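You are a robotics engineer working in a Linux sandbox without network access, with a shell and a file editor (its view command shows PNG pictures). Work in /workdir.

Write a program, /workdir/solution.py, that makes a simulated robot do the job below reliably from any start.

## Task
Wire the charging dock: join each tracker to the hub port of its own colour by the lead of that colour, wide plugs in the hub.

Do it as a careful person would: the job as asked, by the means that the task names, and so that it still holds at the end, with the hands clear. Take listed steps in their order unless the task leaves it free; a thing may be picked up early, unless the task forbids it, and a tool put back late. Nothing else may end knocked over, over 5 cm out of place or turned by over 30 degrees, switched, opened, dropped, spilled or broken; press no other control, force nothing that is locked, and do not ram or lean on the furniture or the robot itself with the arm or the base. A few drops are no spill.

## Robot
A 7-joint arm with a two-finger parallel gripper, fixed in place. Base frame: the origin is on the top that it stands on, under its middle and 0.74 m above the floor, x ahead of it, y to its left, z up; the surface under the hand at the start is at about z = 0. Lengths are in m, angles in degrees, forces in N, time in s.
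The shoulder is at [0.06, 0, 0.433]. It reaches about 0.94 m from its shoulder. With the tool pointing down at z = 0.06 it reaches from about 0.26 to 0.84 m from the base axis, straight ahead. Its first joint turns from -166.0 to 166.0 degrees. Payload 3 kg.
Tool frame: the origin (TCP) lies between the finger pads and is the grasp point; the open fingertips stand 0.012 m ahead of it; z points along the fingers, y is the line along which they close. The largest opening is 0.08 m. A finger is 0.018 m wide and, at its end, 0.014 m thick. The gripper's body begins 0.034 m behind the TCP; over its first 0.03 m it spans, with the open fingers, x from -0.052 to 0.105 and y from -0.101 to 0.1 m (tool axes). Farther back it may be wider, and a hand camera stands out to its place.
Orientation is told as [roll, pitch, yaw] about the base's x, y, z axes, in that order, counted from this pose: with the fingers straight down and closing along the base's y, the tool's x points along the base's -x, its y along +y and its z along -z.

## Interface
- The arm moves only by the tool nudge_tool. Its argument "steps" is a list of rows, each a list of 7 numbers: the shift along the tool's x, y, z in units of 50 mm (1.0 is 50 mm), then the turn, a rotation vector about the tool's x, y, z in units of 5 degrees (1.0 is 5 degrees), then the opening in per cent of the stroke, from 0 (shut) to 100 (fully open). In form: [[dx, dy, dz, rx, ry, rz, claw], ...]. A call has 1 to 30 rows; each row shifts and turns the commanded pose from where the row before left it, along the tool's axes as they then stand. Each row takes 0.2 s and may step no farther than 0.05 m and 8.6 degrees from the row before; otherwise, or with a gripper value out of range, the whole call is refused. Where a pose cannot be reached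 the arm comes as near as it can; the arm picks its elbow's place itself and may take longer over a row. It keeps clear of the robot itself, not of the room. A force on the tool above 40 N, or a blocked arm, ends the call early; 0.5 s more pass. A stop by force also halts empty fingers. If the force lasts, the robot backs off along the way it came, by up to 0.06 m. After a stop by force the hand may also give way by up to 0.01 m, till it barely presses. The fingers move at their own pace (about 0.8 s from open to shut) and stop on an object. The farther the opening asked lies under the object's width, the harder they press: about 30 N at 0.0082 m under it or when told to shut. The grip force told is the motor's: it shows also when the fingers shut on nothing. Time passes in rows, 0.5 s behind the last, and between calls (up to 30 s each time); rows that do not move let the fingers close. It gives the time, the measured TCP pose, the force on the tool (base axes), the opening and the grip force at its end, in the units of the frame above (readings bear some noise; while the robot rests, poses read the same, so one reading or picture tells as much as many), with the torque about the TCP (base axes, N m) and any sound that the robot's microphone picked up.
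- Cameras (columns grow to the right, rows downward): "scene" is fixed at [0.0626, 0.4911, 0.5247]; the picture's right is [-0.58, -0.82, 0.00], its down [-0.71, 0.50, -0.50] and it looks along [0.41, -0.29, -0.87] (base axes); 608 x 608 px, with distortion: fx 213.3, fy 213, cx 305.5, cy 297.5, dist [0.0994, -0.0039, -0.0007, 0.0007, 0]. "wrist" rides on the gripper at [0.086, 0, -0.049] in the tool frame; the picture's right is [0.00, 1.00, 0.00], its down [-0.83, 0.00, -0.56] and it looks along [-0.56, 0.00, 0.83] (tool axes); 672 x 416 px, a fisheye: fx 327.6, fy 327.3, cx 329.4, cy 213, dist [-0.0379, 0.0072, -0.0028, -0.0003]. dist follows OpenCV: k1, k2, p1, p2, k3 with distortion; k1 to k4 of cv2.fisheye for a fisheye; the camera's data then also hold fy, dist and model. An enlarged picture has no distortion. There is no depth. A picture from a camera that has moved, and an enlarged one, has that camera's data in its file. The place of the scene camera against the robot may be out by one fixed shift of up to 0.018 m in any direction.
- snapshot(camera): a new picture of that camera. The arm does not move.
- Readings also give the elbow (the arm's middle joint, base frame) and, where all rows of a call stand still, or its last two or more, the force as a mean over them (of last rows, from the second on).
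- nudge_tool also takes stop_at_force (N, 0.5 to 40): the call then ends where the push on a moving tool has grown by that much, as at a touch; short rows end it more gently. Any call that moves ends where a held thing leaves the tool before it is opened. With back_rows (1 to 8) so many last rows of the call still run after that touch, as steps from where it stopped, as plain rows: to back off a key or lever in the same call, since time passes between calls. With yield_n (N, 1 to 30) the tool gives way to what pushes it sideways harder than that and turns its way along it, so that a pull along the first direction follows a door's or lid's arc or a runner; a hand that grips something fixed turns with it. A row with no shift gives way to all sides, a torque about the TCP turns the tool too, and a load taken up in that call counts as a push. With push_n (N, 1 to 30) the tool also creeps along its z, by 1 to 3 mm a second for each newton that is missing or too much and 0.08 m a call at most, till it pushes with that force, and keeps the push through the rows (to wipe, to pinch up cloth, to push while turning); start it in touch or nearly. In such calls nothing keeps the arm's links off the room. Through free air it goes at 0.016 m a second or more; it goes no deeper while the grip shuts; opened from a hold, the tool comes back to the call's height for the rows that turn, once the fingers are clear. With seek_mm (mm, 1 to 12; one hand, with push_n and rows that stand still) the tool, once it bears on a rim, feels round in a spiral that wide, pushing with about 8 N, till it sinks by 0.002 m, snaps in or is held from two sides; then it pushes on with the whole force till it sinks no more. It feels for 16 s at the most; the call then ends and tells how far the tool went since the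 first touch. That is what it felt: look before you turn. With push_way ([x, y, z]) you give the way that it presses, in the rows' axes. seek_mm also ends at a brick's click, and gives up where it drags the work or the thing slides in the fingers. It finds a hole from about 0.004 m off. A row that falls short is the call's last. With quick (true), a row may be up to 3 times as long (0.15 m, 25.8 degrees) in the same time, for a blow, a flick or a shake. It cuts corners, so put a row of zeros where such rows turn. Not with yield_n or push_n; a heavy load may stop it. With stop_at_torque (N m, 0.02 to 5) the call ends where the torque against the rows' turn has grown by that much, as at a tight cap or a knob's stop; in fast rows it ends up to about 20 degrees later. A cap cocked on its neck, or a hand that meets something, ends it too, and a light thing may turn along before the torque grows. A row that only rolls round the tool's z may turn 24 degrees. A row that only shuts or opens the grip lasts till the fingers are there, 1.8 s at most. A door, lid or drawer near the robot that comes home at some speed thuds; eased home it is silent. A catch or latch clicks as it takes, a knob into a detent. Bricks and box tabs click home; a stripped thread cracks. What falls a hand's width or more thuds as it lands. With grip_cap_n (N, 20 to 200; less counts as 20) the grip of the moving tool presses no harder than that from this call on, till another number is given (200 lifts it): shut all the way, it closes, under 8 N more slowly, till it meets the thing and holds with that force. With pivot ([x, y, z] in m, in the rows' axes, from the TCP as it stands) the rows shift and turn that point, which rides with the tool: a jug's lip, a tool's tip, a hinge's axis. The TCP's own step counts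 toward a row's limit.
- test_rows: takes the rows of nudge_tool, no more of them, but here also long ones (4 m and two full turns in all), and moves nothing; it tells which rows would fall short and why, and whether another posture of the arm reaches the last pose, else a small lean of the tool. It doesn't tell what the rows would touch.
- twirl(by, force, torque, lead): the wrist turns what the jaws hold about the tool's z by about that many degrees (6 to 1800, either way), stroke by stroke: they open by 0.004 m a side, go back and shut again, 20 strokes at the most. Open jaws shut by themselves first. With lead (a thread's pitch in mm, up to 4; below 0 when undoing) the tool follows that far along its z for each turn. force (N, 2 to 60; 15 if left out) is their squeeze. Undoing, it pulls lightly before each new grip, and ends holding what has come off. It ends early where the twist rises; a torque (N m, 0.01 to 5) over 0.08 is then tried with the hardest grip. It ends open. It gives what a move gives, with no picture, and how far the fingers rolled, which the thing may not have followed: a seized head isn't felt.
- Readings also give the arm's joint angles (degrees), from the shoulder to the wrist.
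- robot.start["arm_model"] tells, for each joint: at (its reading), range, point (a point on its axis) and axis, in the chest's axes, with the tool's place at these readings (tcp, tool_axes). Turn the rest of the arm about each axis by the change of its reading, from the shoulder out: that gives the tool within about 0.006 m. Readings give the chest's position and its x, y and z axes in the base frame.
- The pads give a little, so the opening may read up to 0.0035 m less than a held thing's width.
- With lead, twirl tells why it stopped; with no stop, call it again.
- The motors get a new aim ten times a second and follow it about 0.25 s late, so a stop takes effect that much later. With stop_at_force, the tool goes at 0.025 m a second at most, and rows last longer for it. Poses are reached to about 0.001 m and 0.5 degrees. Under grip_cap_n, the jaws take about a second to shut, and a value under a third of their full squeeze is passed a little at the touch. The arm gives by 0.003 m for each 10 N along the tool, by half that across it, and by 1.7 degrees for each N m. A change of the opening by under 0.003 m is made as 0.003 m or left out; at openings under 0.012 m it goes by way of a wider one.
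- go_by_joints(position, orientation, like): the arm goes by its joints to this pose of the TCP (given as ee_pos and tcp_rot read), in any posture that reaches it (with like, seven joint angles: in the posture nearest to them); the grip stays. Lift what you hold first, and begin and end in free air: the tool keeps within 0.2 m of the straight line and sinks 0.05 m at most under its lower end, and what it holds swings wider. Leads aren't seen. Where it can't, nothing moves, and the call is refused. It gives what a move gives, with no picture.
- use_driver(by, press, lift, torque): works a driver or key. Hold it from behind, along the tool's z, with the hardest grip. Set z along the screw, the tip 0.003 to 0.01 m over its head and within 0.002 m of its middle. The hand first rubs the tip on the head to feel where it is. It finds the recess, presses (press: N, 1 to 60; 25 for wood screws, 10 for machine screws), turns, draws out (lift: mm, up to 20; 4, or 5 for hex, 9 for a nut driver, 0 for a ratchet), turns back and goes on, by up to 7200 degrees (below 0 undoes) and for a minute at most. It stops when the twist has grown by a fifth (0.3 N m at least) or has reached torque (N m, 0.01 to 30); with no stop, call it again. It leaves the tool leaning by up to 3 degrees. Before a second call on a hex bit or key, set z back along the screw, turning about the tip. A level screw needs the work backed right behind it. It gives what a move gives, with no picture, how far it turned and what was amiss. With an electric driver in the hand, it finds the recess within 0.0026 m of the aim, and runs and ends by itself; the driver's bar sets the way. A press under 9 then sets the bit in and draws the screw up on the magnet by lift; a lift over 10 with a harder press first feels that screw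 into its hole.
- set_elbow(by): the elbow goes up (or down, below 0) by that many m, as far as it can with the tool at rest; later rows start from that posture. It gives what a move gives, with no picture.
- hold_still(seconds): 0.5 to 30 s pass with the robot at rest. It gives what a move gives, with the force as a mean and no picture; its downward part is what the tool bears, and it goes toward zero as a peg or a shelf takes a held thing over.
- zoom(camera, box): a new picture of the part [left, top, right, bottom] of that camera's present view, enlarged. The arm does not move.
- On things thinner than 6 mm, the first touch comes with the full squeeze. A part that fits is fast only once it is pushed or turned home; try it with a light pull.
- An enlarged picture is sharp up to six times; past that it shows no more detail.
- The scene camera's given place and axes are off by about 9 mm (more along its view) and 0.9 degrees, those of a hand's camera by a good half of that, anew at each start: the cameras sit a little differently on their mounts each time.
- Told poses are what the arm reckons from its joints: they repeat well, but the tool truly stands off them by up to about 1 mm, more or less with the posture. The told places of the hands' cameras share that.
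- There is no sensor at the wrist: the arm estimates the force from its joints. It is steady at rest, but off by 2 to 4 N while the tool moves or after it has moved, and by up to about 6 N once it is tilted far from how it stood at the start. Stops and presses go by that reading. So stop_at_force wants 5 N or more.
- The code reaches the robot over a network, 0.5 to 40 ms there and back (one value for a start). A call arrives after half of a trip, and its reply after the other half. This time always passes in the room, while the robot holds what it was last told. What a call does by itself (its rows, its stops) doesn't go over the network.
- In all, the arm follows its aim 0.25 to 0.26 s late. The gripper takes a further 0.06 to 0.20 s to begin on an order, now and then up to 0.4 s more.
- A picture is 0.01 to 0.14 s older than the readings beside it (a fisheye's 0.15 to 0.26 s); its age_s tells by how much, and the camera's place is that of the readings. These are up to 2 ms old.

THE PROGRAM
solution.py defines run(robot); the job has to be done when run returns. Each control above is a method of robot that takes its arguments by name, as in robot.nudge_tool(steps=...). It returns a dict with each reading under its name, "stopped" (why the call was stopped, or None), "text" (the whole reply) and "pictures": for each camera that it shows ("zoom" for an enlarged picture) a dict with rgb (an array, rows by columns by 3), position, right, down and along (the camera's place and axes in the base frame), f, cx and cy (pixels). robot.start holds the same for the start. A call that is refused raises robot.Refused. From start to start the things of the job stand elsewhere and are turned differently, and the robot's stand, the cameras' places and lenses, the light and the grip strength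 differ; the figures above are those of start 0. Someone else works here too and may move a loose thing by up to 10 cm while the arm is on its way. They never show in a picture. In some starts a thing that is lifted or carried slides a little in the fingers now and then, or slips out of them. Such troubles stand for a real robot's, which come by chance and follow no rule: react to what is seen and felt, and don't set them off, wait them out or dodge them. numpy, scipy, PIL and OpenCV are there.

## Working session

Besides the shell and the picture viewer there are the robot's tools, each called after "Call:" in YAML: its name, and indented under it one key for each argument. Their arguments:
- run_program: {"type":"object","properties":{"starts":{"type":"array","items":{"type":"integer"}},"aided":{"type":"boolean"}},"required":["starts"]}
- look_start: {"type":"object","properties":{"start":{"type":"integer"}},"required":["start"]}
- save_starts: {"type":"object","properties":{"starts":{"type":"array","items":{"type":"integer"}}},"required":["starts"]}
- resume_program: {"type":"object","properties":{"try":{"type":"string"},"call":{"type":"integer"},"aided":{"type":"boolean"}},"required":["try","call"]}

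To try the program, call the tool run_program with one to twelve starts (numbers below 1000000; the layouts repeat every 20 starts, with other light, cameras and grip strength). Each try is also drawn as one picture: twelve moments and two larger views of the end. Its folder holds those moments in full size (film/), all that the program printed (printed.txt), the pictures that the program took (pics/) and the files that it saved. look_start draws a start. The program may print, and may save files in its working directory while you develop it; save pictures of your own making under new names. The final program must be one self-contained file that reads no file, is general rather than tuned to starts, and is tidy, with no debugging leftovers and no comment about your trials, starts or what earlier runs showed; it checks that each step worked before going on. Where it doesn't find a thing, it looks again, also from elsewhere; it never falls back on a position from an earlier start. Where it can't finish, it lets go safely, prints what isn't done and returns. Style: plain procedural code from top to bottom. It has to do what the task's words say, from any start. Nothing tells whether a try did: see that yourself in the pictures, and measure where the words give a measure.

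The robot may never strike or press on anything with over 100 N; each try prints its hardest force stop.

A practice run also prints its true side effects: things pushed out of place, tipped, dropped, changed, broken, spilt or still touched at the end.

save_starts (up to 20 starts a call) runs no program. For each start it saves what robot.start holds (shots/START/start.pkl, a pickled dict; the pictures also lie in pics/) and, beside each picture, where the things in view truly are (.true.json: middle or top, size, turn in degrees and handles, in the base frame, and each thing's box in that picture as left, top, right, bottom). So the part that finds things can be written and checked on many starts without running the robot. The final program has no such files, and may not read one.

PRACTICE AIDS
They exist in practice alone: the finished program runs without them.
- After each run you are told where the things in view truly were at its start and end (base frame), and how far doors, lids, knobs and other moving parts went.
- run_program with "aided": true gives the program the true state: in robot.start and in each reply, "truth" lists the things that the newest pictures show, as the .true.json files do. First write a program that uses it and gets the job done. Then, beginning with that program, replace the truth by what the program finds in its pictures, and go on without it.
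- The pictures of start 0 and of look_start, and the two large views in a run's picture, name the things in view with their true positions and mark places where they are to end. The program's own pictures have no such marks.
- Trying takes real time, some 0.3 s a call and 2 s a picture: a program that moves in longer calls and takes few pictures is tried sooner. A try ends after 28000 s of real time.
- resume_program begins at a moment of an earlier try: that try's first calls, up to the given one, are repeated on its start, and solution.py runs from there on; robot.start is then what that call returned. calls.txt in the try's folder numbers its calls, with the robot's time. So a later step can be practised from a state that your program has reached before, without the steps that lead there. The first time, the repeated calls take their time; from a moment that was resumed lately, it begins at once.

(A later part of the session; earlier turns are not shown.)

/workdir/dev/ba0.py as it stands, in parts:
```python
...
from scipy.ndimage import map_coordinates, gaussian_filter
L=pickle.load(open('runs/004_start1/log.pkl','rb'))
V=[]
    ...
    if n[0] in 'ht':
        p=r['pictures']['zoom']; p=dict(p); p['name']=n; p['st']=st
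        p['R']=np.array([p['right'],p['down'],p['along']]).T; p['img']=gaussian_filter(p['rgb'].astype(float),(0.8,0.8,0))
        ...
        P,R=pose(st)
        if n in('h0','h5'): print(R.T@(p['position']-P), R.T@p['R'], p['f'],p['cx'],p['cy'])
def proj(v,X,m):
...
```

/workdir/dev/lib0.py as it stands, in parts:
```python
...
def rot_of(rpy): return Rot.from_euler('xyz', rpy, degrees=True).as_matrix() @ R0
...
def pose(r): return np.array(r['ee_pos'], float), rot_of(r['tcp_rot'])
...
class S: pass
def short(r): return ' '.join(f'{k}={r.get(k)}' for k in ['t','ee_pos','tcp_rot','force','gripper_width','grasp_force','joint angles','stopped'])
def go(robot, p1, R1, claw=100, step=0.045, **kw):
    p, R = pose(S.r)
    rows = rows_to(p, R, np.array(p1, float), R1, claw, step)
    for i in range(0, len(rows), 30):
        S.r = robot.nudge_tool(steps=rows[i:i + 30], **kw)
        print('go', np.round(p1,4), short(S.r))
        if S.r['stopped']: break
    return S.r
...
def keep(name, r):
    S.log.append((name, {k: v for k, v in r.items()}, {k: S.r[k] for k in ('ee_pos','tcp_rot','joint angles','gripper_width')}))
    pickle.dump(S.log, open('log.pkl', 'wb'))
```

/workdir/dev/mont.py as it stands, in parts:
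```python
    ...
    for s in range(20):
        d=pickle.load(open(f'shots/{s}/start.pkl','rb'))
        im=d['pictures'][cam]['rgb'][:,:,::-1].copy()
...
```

View /workdir/dev/a.png

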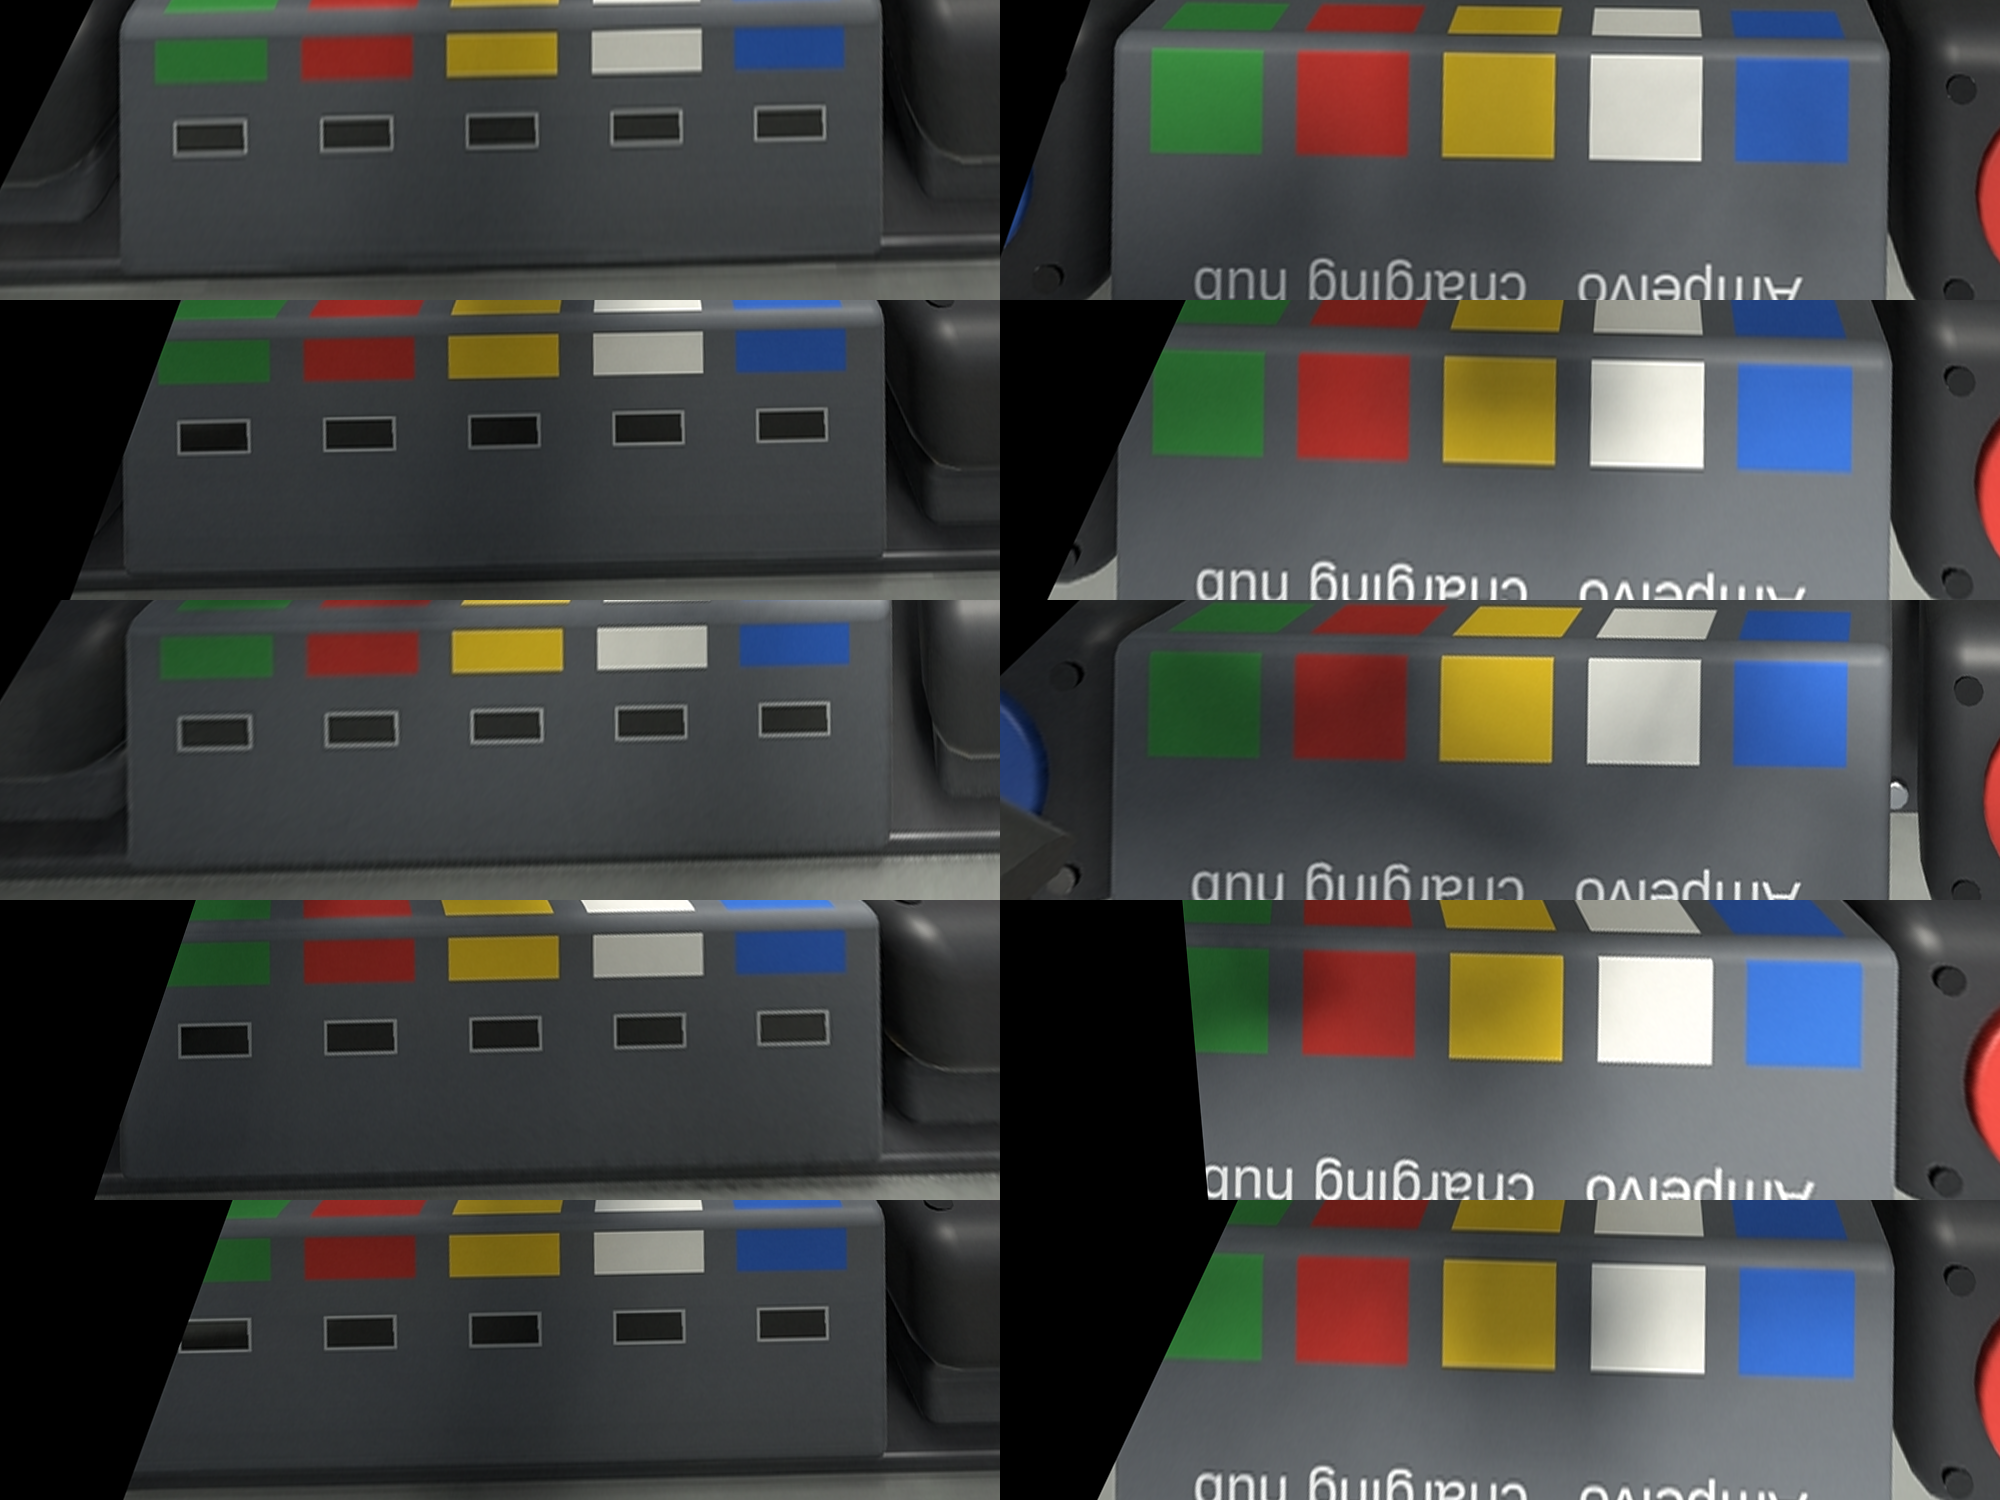

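```bash
cd /workdir; cat > dev/ba1.py <<'E'
import sys; sys.path.insert(0,'dev')
from lib0 import *
from scipy.optimize import least_squares
from scipy.ndimage import map_coordinates, gaussian_filter
np.set_printoptions(suppress=True,linewidth=170)
L=pickle.load(open('runs/004_start1/log.pkl','rb'))
MODE=sys.argv[1]
V=[]
for n,r,st in L:
    if n[0] in 'ht':
        p=dict(r['pictures']['zoom']); p['name']=n; p['st']=st
        p['R']=Rot.from_matrix(np.array([p['right'],p['down'],p['along']]).T).as_matrix(); p['img']=gaussian_filter(p['rgb'].astype(float),(0.8,0.8,0))
        V.append(p)
if MODE=='tool':
    for v in V:
        P,R=pose(v['st']); v['position']=P+R@np.array([0.0854,0.0002,-0.0495])
def proj(v,X,m,d=np.zeros(6)):
    R=v['R']@Rot.from_rotvec(m[3:6]+d[3:]).as_matrix(); c=v['position']+v['R']@m[:3]+d[:3]
    q=(X-c)@R
    return q[:,:2]/q[:,2:]*v['f']*(1+m[6])+[v['cx'],v['cy']]
# params: dock x,y,yaw ; pitch, lw, ty0, ty1, tz, fz0, fz1, rw, rh, rz, tw, th, tz, ty, tx*4
names='x y yaw pitch lw ty0 ty1 topz fz0 fz1 rw rh rz tw th tz ty t0 t1 t2 t3'.split()
g=np.array([0.376,0.2718,0.0,0.029,0.022,-0.003,-0.024,0.0539,0.043,0.052,0.0138,0.0062,0.034,0.0105,0.005,0.034,0,0.114,0.181,-0.114,-0.181])
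def rects(g):
    G=dict(zip(names,g)); out=[]
    for i in range(5):
        u=(i-2)*G['pitch']; a,b=u-G['lw']/2,u+G['lw']/2
        out.append(('top',[[a,G['ty0'],G['topz']],[b,G['ty0'],G['topz']],[b,G['ty1'],G['topz']],[a,G['ty1'],G['topz']]]))
        out.append(('front',[[a,0,G['fz0']],[b,0,G['fz0']],[b,0,G['fz1']],[a,0,G['fz1']]]))
        a,b=u-G['rw']/2,u+G['rw']/2; c,d=G['rz']-G['rh']/2,G['rz']+G['rh']/2
        out.append(('rim',[[a,0,c],[b,0,c],[b,0,d],[a,0,d]]))
    for i in range(4):
        u=G[f't{i}'];a,b=u-G['tw']/2,u+G['tw']/2; c,d=G['tz']-G['th']/2,G['tz']+G['th']/2;y=G['ty']
        out.append(('trim',[[a,y,c],[b,y,c],[b,y,d],[a,y,d]]))
    Rz=Rot.from_euler('z',G['yaw']).as_matrix()
    return [k for k,_ in out],np.array([r for _,r in out])@Rz.T+[G['x'],G['y'],0]
T=np.array([0.25,0.5,0.75])
def pts(g):
    k,Q=rects(g); A=Q; B=np.roll(Q,-1,1)
    X=A[:,:,None]+(B-A)[:,:,None]*T[:,None]
    D=np.broadcast_to((B-A)[:,:,None],X.shape); C=np.broadcast_to(Q.mean(1)[:,None,None],X.shape)
    return np.repeat(k,12),X.reshape(-1,3),D.reshape(-1,3),C.reshape(-1,3)
def measure(v,g,m,d,rad,kinds):
    k,X,D,C=pts(g); u=proj(v,X,m,d); t=proj(v,X+D*1e-3,m,d)-u; t/=np.linalg.norm(t,axis=1)[:,None]
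    n=np.c_[t[:,1],-t[:,0]]; n*=np.sign(((u-proj(v,C,m,d))*n).sum(1))[:,None]
    half=((u-proj(v,C,m,d))*n).sum(1)
    s=np.arange(-rad-1,rad+1.01,0.25); P=u[:,None,None]+n[:,None,None]*s[None,:,None,None]+t[:,None,None]*np.arange(-2,3)[None,None,:,None]
    I=map_coordinates(v['img'].max(2),[P[...,1],P[...,0]],order=1).mean(2)
    edge=-(I[:,8:]-I[:,:-8]); ridge=I[:,4:-4]-0.5*(I[:,8:]+I[:,:-8])
    isrim=np.char.endswith(k,'rim')
    sc=np.where(isrim[:,None],ridge*4,edge); ss=s[4:-4]
    j=sc.argmax(1); jj=np.clip(j,1,len(ss)-2); ii=np.arange(len(j))
    w=np.maximum(sc-0.6*sc.max(1)[:,None],0)*(abs(ss[None]-ss[j][:,None])<2); off=(w*ss).sum(1)/(w.sum(1)+1e-9)
    view=v['position']-X; view/=np.linalg.norm(view,axis=1)[:,None]
    ok=(sc.max(1)>8)&(j==jj)&(u.min(1)>8)&(u.max(1)<664)&((u[:,1]<500)|(abs(u[:,0]-336)<170))&np.isin(k,kinds)&((k=='top')|(view[:,1]>0.4))&(half>2)
    return np.where(ok)[0],(u+n*off[:,None])[ok],n[ok]
m=np.r_[0.0067,0.0002,-0.0061,-0.0016,-0.008,0.01,0]; d=np.zeros((len(V),6))
for it,(rad,kinds,free) in enumerate([(9,['top'],0),(7,['top'],0),(5,['top','front'],0),(4,['top','front'],0),(4,['top','front','rim'],0),(3,['top','front','rim'],0),(6,['top','front','rim','trim'],0),(5,['top','front','rim','trim'],0),(3,['top','front','rim','trim'],0),(3,['top','front','rim','trim'],0),(2,['top','front','rim','trim'],1),(2,['top','front','rim','trim'],1)]):
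    M=[measure(v,g,m,d[i],rad,kinds) for i,v in enumerate(V)]; g0=g.copy()
    def res(x):
        gg=x[:21]; mm=np.r_[x[21:27],x[27]*free]; dd=x[28:].reshape(-1,6) if free else d; X=pts(gg)[1]
        return np.concatenate([((proj(v,X[i],mm,dv)-u)*n).sum(1) for v,(i,u,n),dv in zip(V,M,dd)]+[(gg-g0)/0.01,mm[:3]/0.01,mm[3:]/0.02,(dd/np.r_[[0.0005]*3,[0.001]*3]).ravel()])
    s=least_squares(res,np.r_[g,m,d.ravel()] if free else np.r_[g,m],loss='soft_l1',f_scale=0.5,x_scale=0.001)
    g=s.x[:21]; m=s.x[21:28]
    if free: d=s.x[28:].reshape(-1,6)
    if it>=9: print(it,sum(len(a[0]) for a in M),np.median(abs(s.fun)).round(3),(m*1000).round(2),dict(zip(names,(g*1000).round(2).tolist())))
print((d*1000).round(2))
ims=[]
for i,v in enumerate(V):
    im=v['rgb'][:,:,::-1].copy()
    for q in rects(g)[1]: cv2.polylines(im,[(proj(v,q,m,d[i])*16).astype(np.int32)],True,(255,0,255),1,cv2.LINE_AA,4)
    ims.append(im[150:500])
cv2.imwrite('dev/a.png',np.vstack([np.hstack([ims[5],ims[9]]),np.hstack([ims[12],ims[15]])]))
E
python3 dev/ba1.py tool; python3 dev/ba1.py cam
```

```text
9 8 0.0 [   -0.73    -0.96   723.44    13.43  1465.34    14.96 -2754.47] {'x': 334.22, 'y': -131.32, 'yaw': -322.3, 'pitch': 57.09, 'lw': 78.5, 'ty0': 40.02, 'ty1': 171.24, 'topz': -393.64, 'fz0': -275.27, 'fz1': -180.08, 'rw': -97.1, 'rh': 1477.47, 'rz': -1070.58, 'tw': 35.6, 'th': 153.86, 'tz': 82.74, 'ty': 76.36, 't0': 114.0, 't1': 181.0, 't2': 217.79, 't3': -181.0}
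10 8 0.0 [  -89.66    -0.79   735.06   198.83  1356.6      2.79 -1686.62] {'x': 319.64, 'y': -95.32, 'yaw': -323.38, 'pitch': 55.2, 'lw': 64.57, 'ty0': 63.72, 'ty1': 176.08, 'topz': -393.17, 'fz0': -272.91, 'fz1': -179.97, 'rw': -96.86, 'rh': 1479.99, 'rz': -1060.22, 'tw': 35.6, 'th': 153.86, 'tz': 82.74, 'ty': 76.36, 't0': 114.0, 't1': 181.0, 't2': 217.79, 't3': -181.0}
11 21 0.023 [  -88.64     2.48   735.3    192.46  1351.56     3.01 -1694.98] {'x': 319.39, 'y': -95.75, 'yaw': -322.71, 'pitch': 55.72, 'lw': 67.67, 'ty0': 62.81, 'ty1': 176.01, 'topz': -390.81, 'fz0': -271.74, 'fz1': -175.93, 'rw': -96.86, 'rh': 1480.63, 'rz': -1058.89, 'tw': 35.6, 'th': 153.86, 'tz': 82.74, 'ty': 76.36, 't0': 114.0, 't1': 181.0, 't2': 217.79, 't3': -181.0}
[[-0.07  0.04 -0.04 -0.11 -0.02  0.03]
 [ 0.03 -0.08 -0.11  0.04  0.11  0.02]
 [ 0.01 -0.    0.01  0.   -0.   -0.  ]
 [ 0.    0.   -0.    0.    0.   -0.  ]
 [ 0.    0.    0.   -0.   -0.    0.  ]
 [ 0.   -0.    0.    0.   -0.   -0.  ]
 [-0.02 -0.07  0.    0.05  0.07 -0.11]
 [-0.   -0.   -0.    0.    0.   -0.  ]
 [ 0.02  0.06  0.11  0.07 -0.14  0.04]
 [ 0.01  0.04 -0.01 -0.03 -0.02  0.  ]
 [-0.   -0.   -0.    0.    0.   -0.  ]
 [ 0.    0.01 -0.08  0.   -0.02 -0.03]
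 [-0.   -0.    0.    0.   -0.   -0.  ]
 [-0.   -0.01  0.07  0.    0.02  0.03]
 [-0.   -0.01  0.01 -0.    0.    0.02]
 [ 0.01  0.02  0.01  0.    0.03 -0.  ]]
9 4 0.0 [ -23.      4.1     3.5    -2.18   -1.7    -1.03 3180.44] {'x': 368.19, 'y': 300.52, 'yaw': 33.11, 'pitch': 127.97, 'lw': 37.58, 'ty0': 17.19, 'ty1': -68.71, 'topz': 105.29, 'fz0': 72.0, 'fz1': 74.61, 'rw': 13.68, 'rh': 3.35, 'rz': 21.7, 'tw': 7.17, 'th': 3.57, 'tz': 30.94, 'ty': -4.11, 't0': 114.0, 't1': 182.57, 't2': -114.04, 't3': -181.0}
10 0 0.0 [0. 0. 0. 0. 0. 0. 0.] {'x': 368.19, 'y': 300.52, 'yaw': 33.11, 'pitch': 127.97, 'lw': 37.58, 'ty0': 17.19, 'ty1': -68.71, 'topz': 105.29, 'fz0': 72.0, 'fz1': 74.61, 'rw': 13.68, 'rh': 3.35, 'rz': 21.7, 'tw': 7.17, 'th': 3.57, 'tz': 30.94, 'ty': -4.11, 't0': 114.0, 't1': 182.57, 't2': -114.04, 't3': -181.0}
11 32 0.001 [ 0.01  0.1   0.07  0.07 -0.33  3.5  -0.04] {'x': 368.34, 'y': 300.35, 'yaw': 34.82, 'pitch': 127.5, 'lw': 37.76, 'ty0': 17.19, 'ty1': -68.71, 'topz': 105.19, 'fz0': 72.01, 'fz1': 74.6, 'rw': 13.68, 'rh': 3.35, 'rz': 21.7, 'tw': 5.7, 'th': 3.26, 'tz': 31.07, 'ty': -3.39, 't0': 114.0, 't1': 182.57, 't2': -113.74, 't3': -181.29}
[[ 0.    0.    0.   -0.    0.   -0.  ]
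 [-0.    0.   -0.   -0.   -0.   -0.  ]
 [-0.   -0.    0.    0.   -0.    0.  ]
 [-0.    0.    0.    0.    0.    0.  ]
 [-0.    0.   -0.    0.   -0.   -0.  ]
 [-0.   -0.    0.   -0.    0.   -0.  ]
 [ 0.    0.    0.    0.    0.   -0.  ]
 [-0.    0.    0.    0.    0.   -0.  ]
 [-0.    0.    0.    0.   -0.   -0.  ]
 [ 0.    0.   -0.    0.    0.   -0.  ]
 [-0.    0.    0.    0.    0.   -0.  ]
 [-0.   -0.    0.   -0.   -0.   -0.  ]
 [ 0.   -0.    0.    0.   -0.   -0.  ]
 [ 0.   -0.06  0.05 -0.04  0.   -0.01]
 [-0.    0.05 -0.04  0.04 -0.01  0.06]
 [-0.    0.01 -0.01  0.01  0.01 -0.04]]
```

View /workdir/dev/a.png

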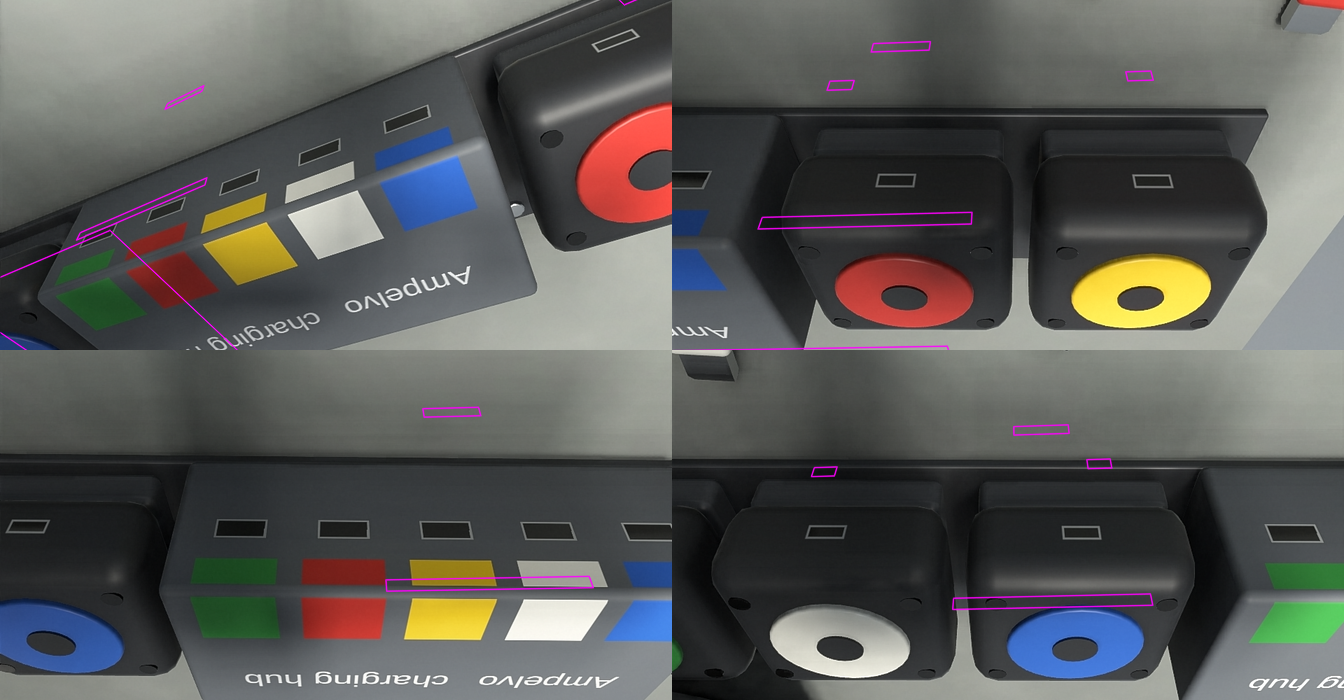

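```bash
cd /workdir; sed -i 's/g=s.x\[:21\]; m=s.x\[21:28\]/g=s.x[:21]; m=s.x[21:28].copy(); m[6]*=free/; s/\[(gg-g0)\/0.01,/[(gg-g0)\/0.003,x[27:28]*100,/' dev/ba1.py; python3 dev/ba1.py tool; python3 dev/ba1.py cam
```

```text
9 1635 0.257 [ 3.18  0.1  -7.35 -0.01  4.76 -0.4   0.  ] {'x': 375.27, 'y': 271.43, 'yaw': -1.56, 'pitch': 29.04, 'lw': 22.25, 'ty0': -1.98, 'ty1': -22.77, 'topz': 56.22, 'fz0': 44.89, 'fz1': 53.32, 'rw': 13.92, 'rh': 6.36, 'rz': 34.02, 'tw': 9.53, 'th': 4.35, 'tz': 34.2, 'ty': 0.17, 't0': 113.93, 't1': 180.07, 't2': -114.01, 't3': -180.31}
10 1635 0.128 [ 3.54 -0.26 -8.86 -0.86  3.31 -1.03 12.35] {'x': 375.34, 'y': 271.39, 'yaw': -1.18, 'pitch': 29.0, 'lw': 22.21, 'ty0': -1.87, 'ty1': -22.62, 'topz': 55.86, 'fz0': 44.5, 'fz1': 52.92, 'rw': 13.9, 'rh': 6.33, 'rz': 33.67, 'tw': 9.44, 'th': 4.34, 'tz': 33.91, 'ty': 0.22, 't0': 113.82, 't1': 180.16, 't2': -114.02, 't3': -180.15}
11 1637 0.128 [ 3.51 -0.32 -8.74 -0.98  3.4  -1.11 11.97] {'x': 375.32, 'y': 271.38, 'yaw': -1.06, 'pitch': 29.0, 'lw': 22.21, 'ty0': -1.87, 'ty1': -22.62, 'topz': 55.79, 'fz0': 44.42, 'fz1': 52.84, 'rw': 13.9, 'rh': 6.33, 'rz': 33.6, 'tw': 9.39, 'th': 4.34, 'tz': 33.74, 'ty': 0.12, 't0': 113.62, 't1': 180.2, 't2': -114.02, 't3': -180.21}
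[[ 0.04  0.12  0.35 -0.07  0.09  0.02]
 [ 0.05  0.09  0.09 -0.02  0.04 -0.04]
 [ 0.12 -0.02  0.02  0.03  0.09 -0.29]
 [-0.2   0.12  0.08 -0.07 -0.08  0.1 ]
 [-0.1  -0.03 -0.03  0.13 -0.08  0.  ]
 [ 0.09  0.14 -0.05 -0.18  0.07  0.7 ]
 [-0.17 -0.1  -0.12  0.09 -0.05 -0.35]
 [ 0.11 -0.08 -0.02 -0.09  0.09  0.15]
 [ 0.05 -0.01  0.   -0.01  0.03 -0.  ]
 [-0.04 -0.03 -0.09 -0.01  0.04  0.07]
 [-0.08  0.05 -0.02  0.03  0.06  0.16]
 [-0.17 -0.01 -0.18  0.22 -0.05  0.06]
 [ 0.16 -0.19  0.05 -0.03 -0.07 -0.09]
 [-0.01  0.16 -0.03  0.07 -0.09 -0.28]
 [-0.06 -0.11  0.05 -0.04 -0.12  0.  ]
 [ 0.21 -0.08  0.02 -0.04  0.03 -0.04]]
9 1644 0.258 [ 2.81  0.09 -7.07 -2.48  6.91 -1.77  0.  ] {'x': 375.32, 'y': 270.93, 'yaw': -0.19, 'pitch': 29.02, 'lw': 22.23, 'ty0': -1.95, 'ty1': -22.8, 'topz': 56.37, 'fz0': 45.03, 'fz1': 53.44, 'rw': 13.92, 'rh': 6.32, 'rz': 34.2, 'tw': 9.7, 'th': 4.33, 'tz': 34.63, 'ty': 0.43, 't0': 114.71, 't1': 180.06, 't2': -114.0, 't3': -180.11}
10 1651 0.127 [ 3.44  0.35 -8.65 -0.81  4.02 -1.75 11.11] {'x': 375.41, 'y': 270.81, 'yaw': -0.18, 'pitch': 29.01, 'lw': 22.21, 'ty0': -1.88, 'ty1': -22.63, 'topz': 56.24, 'fz0': 44.87, 'fz1': 53.3, 'rw': 13.91, 'rh': 6.33, 'rz': 34.04, 'tw': 9.7, 'th': 4.33, 'tz': 34.28, 'ty': 0.23, 't0': 114.76, 't1': 180.1, 't2': -114.0, 't3': -180.02}
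11 1651 0.129 [ 3.43  0.32 -8.62 -0.83  4.01 -1.75 11.17] {'x': 375.41, 'y': 270.8, 'yaw': -0.16, 'pitch': 29.01, 'lw': 22.21, 'ty0': -1.87, 'ty1': -22.63, 'topz': 56.2, 'fz0': 44.83, 'fz1': 53.25, 'rw': 13.91, 'rh': 6.33, 'rz': 34.0, 'tw': 9.8, 'th': 4.33, 'tz': 34.21, 'ty': 0.2, 't0': 115.06, 't1': 180.04, 't2': -114.0, 't3': -179.98}
[[-0.    0.16  0.41 -0.03  0.13  0.  ]
 [ 0.19  0.14  0.03 -0.05  0.11 -0.07]
 [-0.12 -0.13  0.1   0.01 -0.11 -0.4 ]
 [ 0.12  0.11  0.29 -0.12  0.06  0.04]
 [ 0.08  0.05  0.14  0.1   0.11  0.04]
 [-0.04  0.11 -0.01 -0.24  0.02  0.58]
 [-0.07 -0.29 -0.15  0.05 -0.11 -0.3 ]
 [ 0.06 -0.07 -0.02 -0.09  0.05  0.09]
 [ 0.05 -0.01  0.   -0.01  0.03 -0.  ]
 [-0.17  0.09 -0.15  0.06 -0.04  0.1 ]
 [-0.18 -0.03  0.01 -0.02  0.03  0.23]
 [-0.03 -0.11 -0.32  0.2   0.04  0.14]
 [-0.01 -0.13 -0.22  0.09 -0.17 -0.05]
 [-0.12  0.01  0.02  0.   -0.17 -0.26]
 [ 0.2   0.   -0.03  0.04  0.05 -0.04]
 [ 0.04  0.02  0.01 -0.   -0.04 -0.04]]
```

```bash
cd /workdir; cat > dev/pl0.py <<'E'
import sys; sys.path.insert(0,'dev')
from lib0 import *
L=pickle.load(open('runs/004_start1/log.pkl','rb'))
V={}
for n,r,st in L:
    if 'zoom' in r['pictures']:
        p=dict(r['pictures']['zoom']); p['R']=np.array([p['right'],p['down'],p['along']]).T; V[n]=p
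m=np.array([3.43,0.32,-8.62,-0.83,4.01,-1.75,11.17])/1000
def proj(v,X):
    R=v['R']@Rot.from_rotvec(m[3:6]).as_matrix(); c=v['position']+v['R']@m[:3]
    q=(X-c)@R
    return q[:,:2]/q[:,2:]*v['f']*(1+m[6])+[v['cx'],v['cy']]
def rect(v,O,U,W,nu,nw,sc=0.0001):
    g=np.stack(np.meshgrid(np.arange(nu),np.arange(nw)),-1).reshape(-1,2)*sc
    uv=proj(v,O+g[:,:1]*U+g[:,1:]*W).astype(np.float32).reshape(nw,nu,2)
    im=cv2.remap(v['rgb'][:,:,::-1],uv[...,0],uv[...,1],cv2.INTER_CUBIC)
    for k in range(0,nu,50): cv2.line(im,(k,0),(k,15),(0,0,0)); cv2.putText(im,str((k-nu//2)//10),(k-8,28),0,0.4,(0,0,0))
    for k in range(0,nw,50): cv2.line(im,(0,k),(15,k),(0,0,0))
    return im
rows=[]
for c,yaw in [((0.361,0.371),-164),((0.427,0.353),-174)]:
    a=np.radians(yaw); W=np.array([np.cos(a),np.sin(a),0]); U=np.array([W[1],-W[0],0])
    col=[]
    for n in ['h0','h1','h7']:
        col.append(rect(V[n],np.r_[c,0.007]-0.04*U-0.015*W,U,W,800,300))
    rows.append(np.vstack(col))
cv2.imwrite('dev/a.png',np.hstack(rows))
E
python3 dev/pl0.py
```

```text
(no output)
```

View /workdir/dev/a.png

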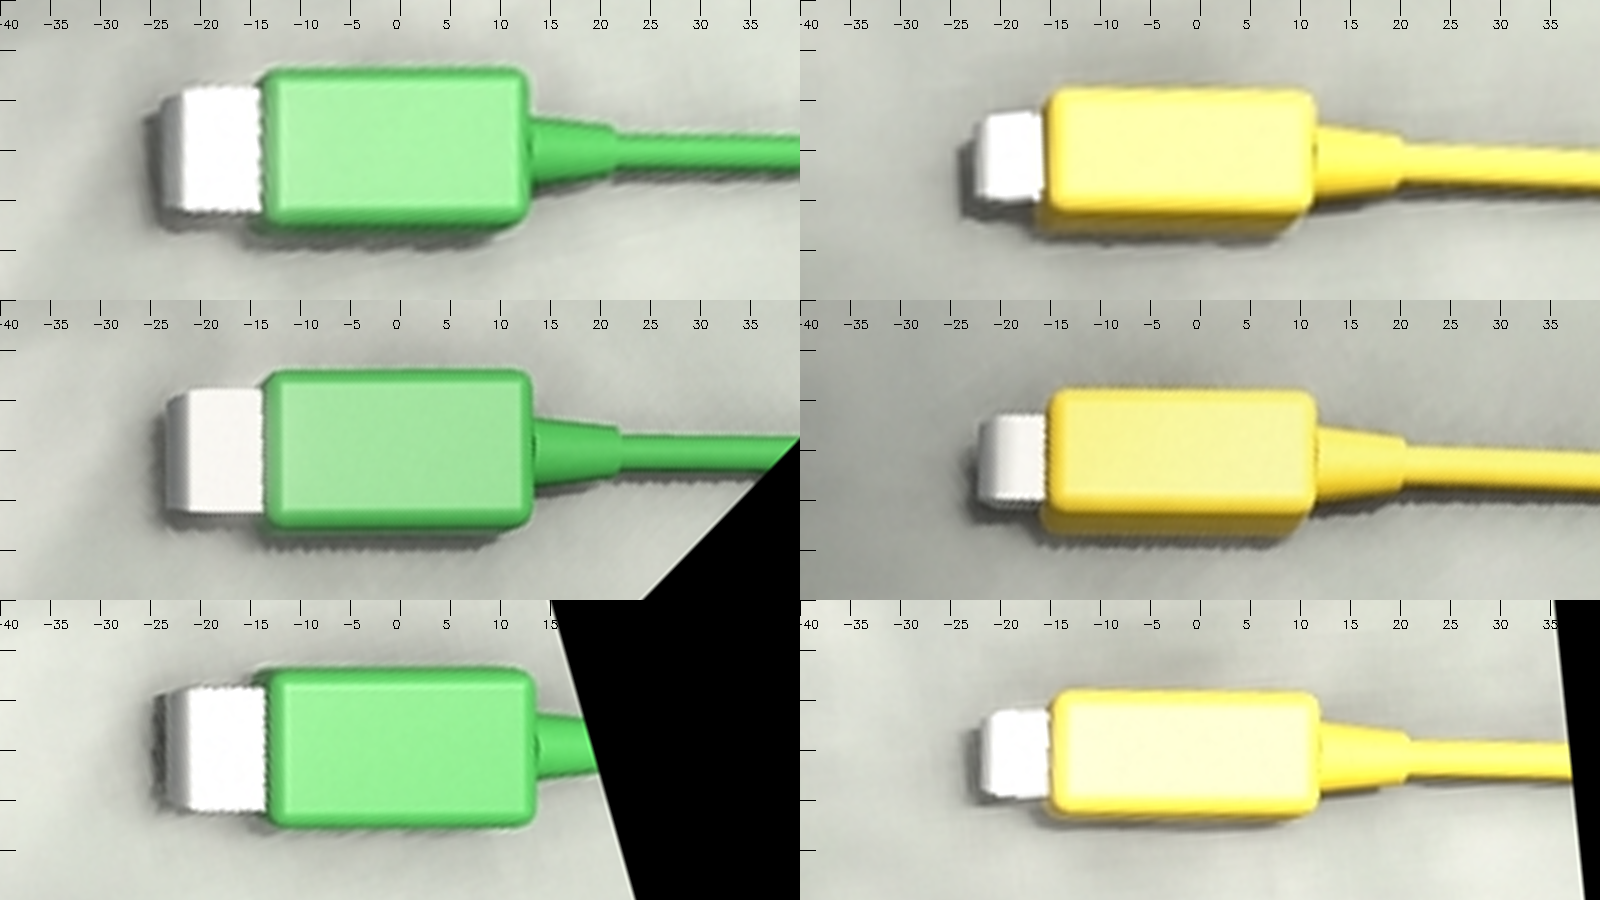

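```bash
cd /workdir; cat > dev/top0.py <<'E'
import sys; sys.path.insert(0,'dev')
from lib0 import *
def proj(p,X):
    q=(X-p['position'])@np.array([p['right'],p['down'],p['along']]).T
    x,y=q[:,0]/q[:,2],q[:,1]/q[:,2]; r2=x*x+y*y; k1,k2,p1,p2,k3=p['dist']
    k=1+k1*r2+k2*r2*r2
    return np.c_[(x*k+2*p1*x*y+p2*(r2+2*x*x))*p['f']+p['cx'],(y*k+p1*(r2+2*y*y)+2*p2*x*y)*p['fy']+p['cy']]
def top(s,z):
    p=pickle.load(open(f'shots/{s}/start.pkl','rb'))['pictures']['scene']
    xs=np.arange(-0.3,0.7,0.002); ys=np.arange(0.45,-0.05,-0.002)
    X,Y=np.meshgrid(xs,ys); uv=proj(p,np.c_[X.ravel(),Y.ravel(),np.full(X.size,z)]).astype(np.float32).reshape(*X.shape,2)
    im=cv2.remap(p['rgb'][:,:,::-1],uv[...,0],uv[...,1],cv2.INTER_CUBIC)
    im=(255*(im/255.)**0.6).astype(np.uint8)
    for x in np.arange(-0.3,0.7,0.1): cv2.line(im,(int((x+0.3)/0.002+.5),0),(int((x+0.3)/0.002+.5),250),(0,255,255) if abs(x)>1e-6 else (0,0,255),1)
    for y in np.arange(0,0.45,0.1): cv2.line(im,(0,int((0.45-y)/0.002+.5)),(500,int((0.45-y)/0.002+.5)),(0,255,255) if y>0 else (0,0,255),1)
    cv2.putText(im,str(s),(5,20),0,0.7,(0,0,255),2)
    return im
z=float(sys.argv[1])
cv2.imwrite('dev/a.png',np.vstack([np.hstack([top(s,z) for s in range(i*4,i*4+4)]) for i in range(5)]))
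E
python3 dev/top0.py 0.1
```

```text
(no output)
```

View /workdir/dev/a.png

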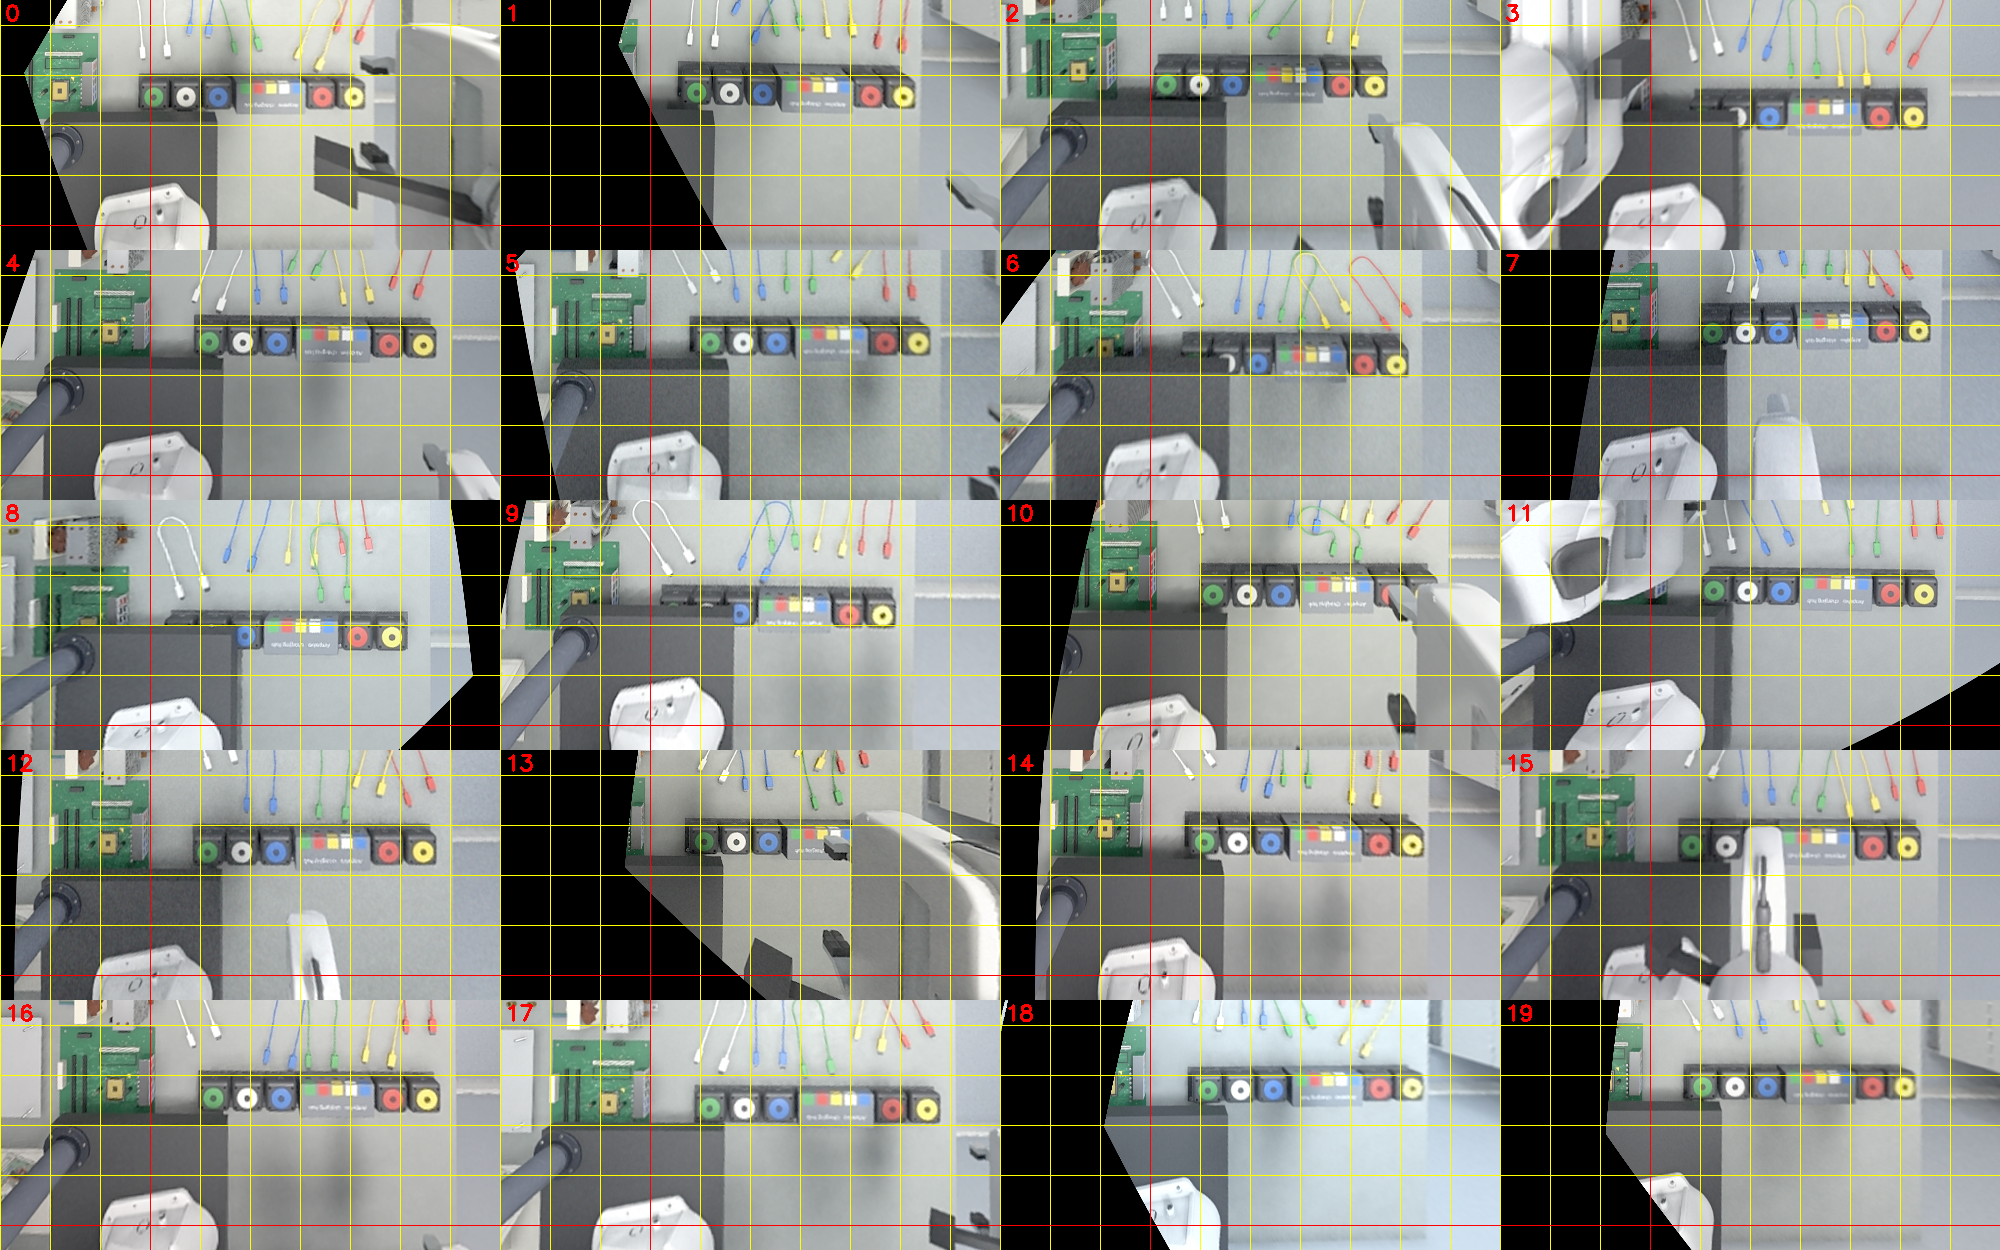

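```bash
cd /workdir; cat > dev/e3.py <<'E'
def run(robot):
    S.r = robot.start
    for i,(p,rpy) in enumerate([([0.25,0.33,0.25],[0,0,-20]),([0.2,0.33,0.2],[0,0,-60]),([0.15,0.33,0.12],[0,-15,-70]),([0.3,0.33,0.12],[0,-15,-70]),([0.3,0.28,0.2],[0,15,-70])]):
        go(robot, p, rot_of(rpy)); S.r = robot.hold_still(seconds=0.5); print(short(S.r))
        keep(f'w{i}', robot.snapshot(camera='wrist'))
E
cat dev/lib0.py dev/e3.py > solution.py
```

```text
(no output)
```

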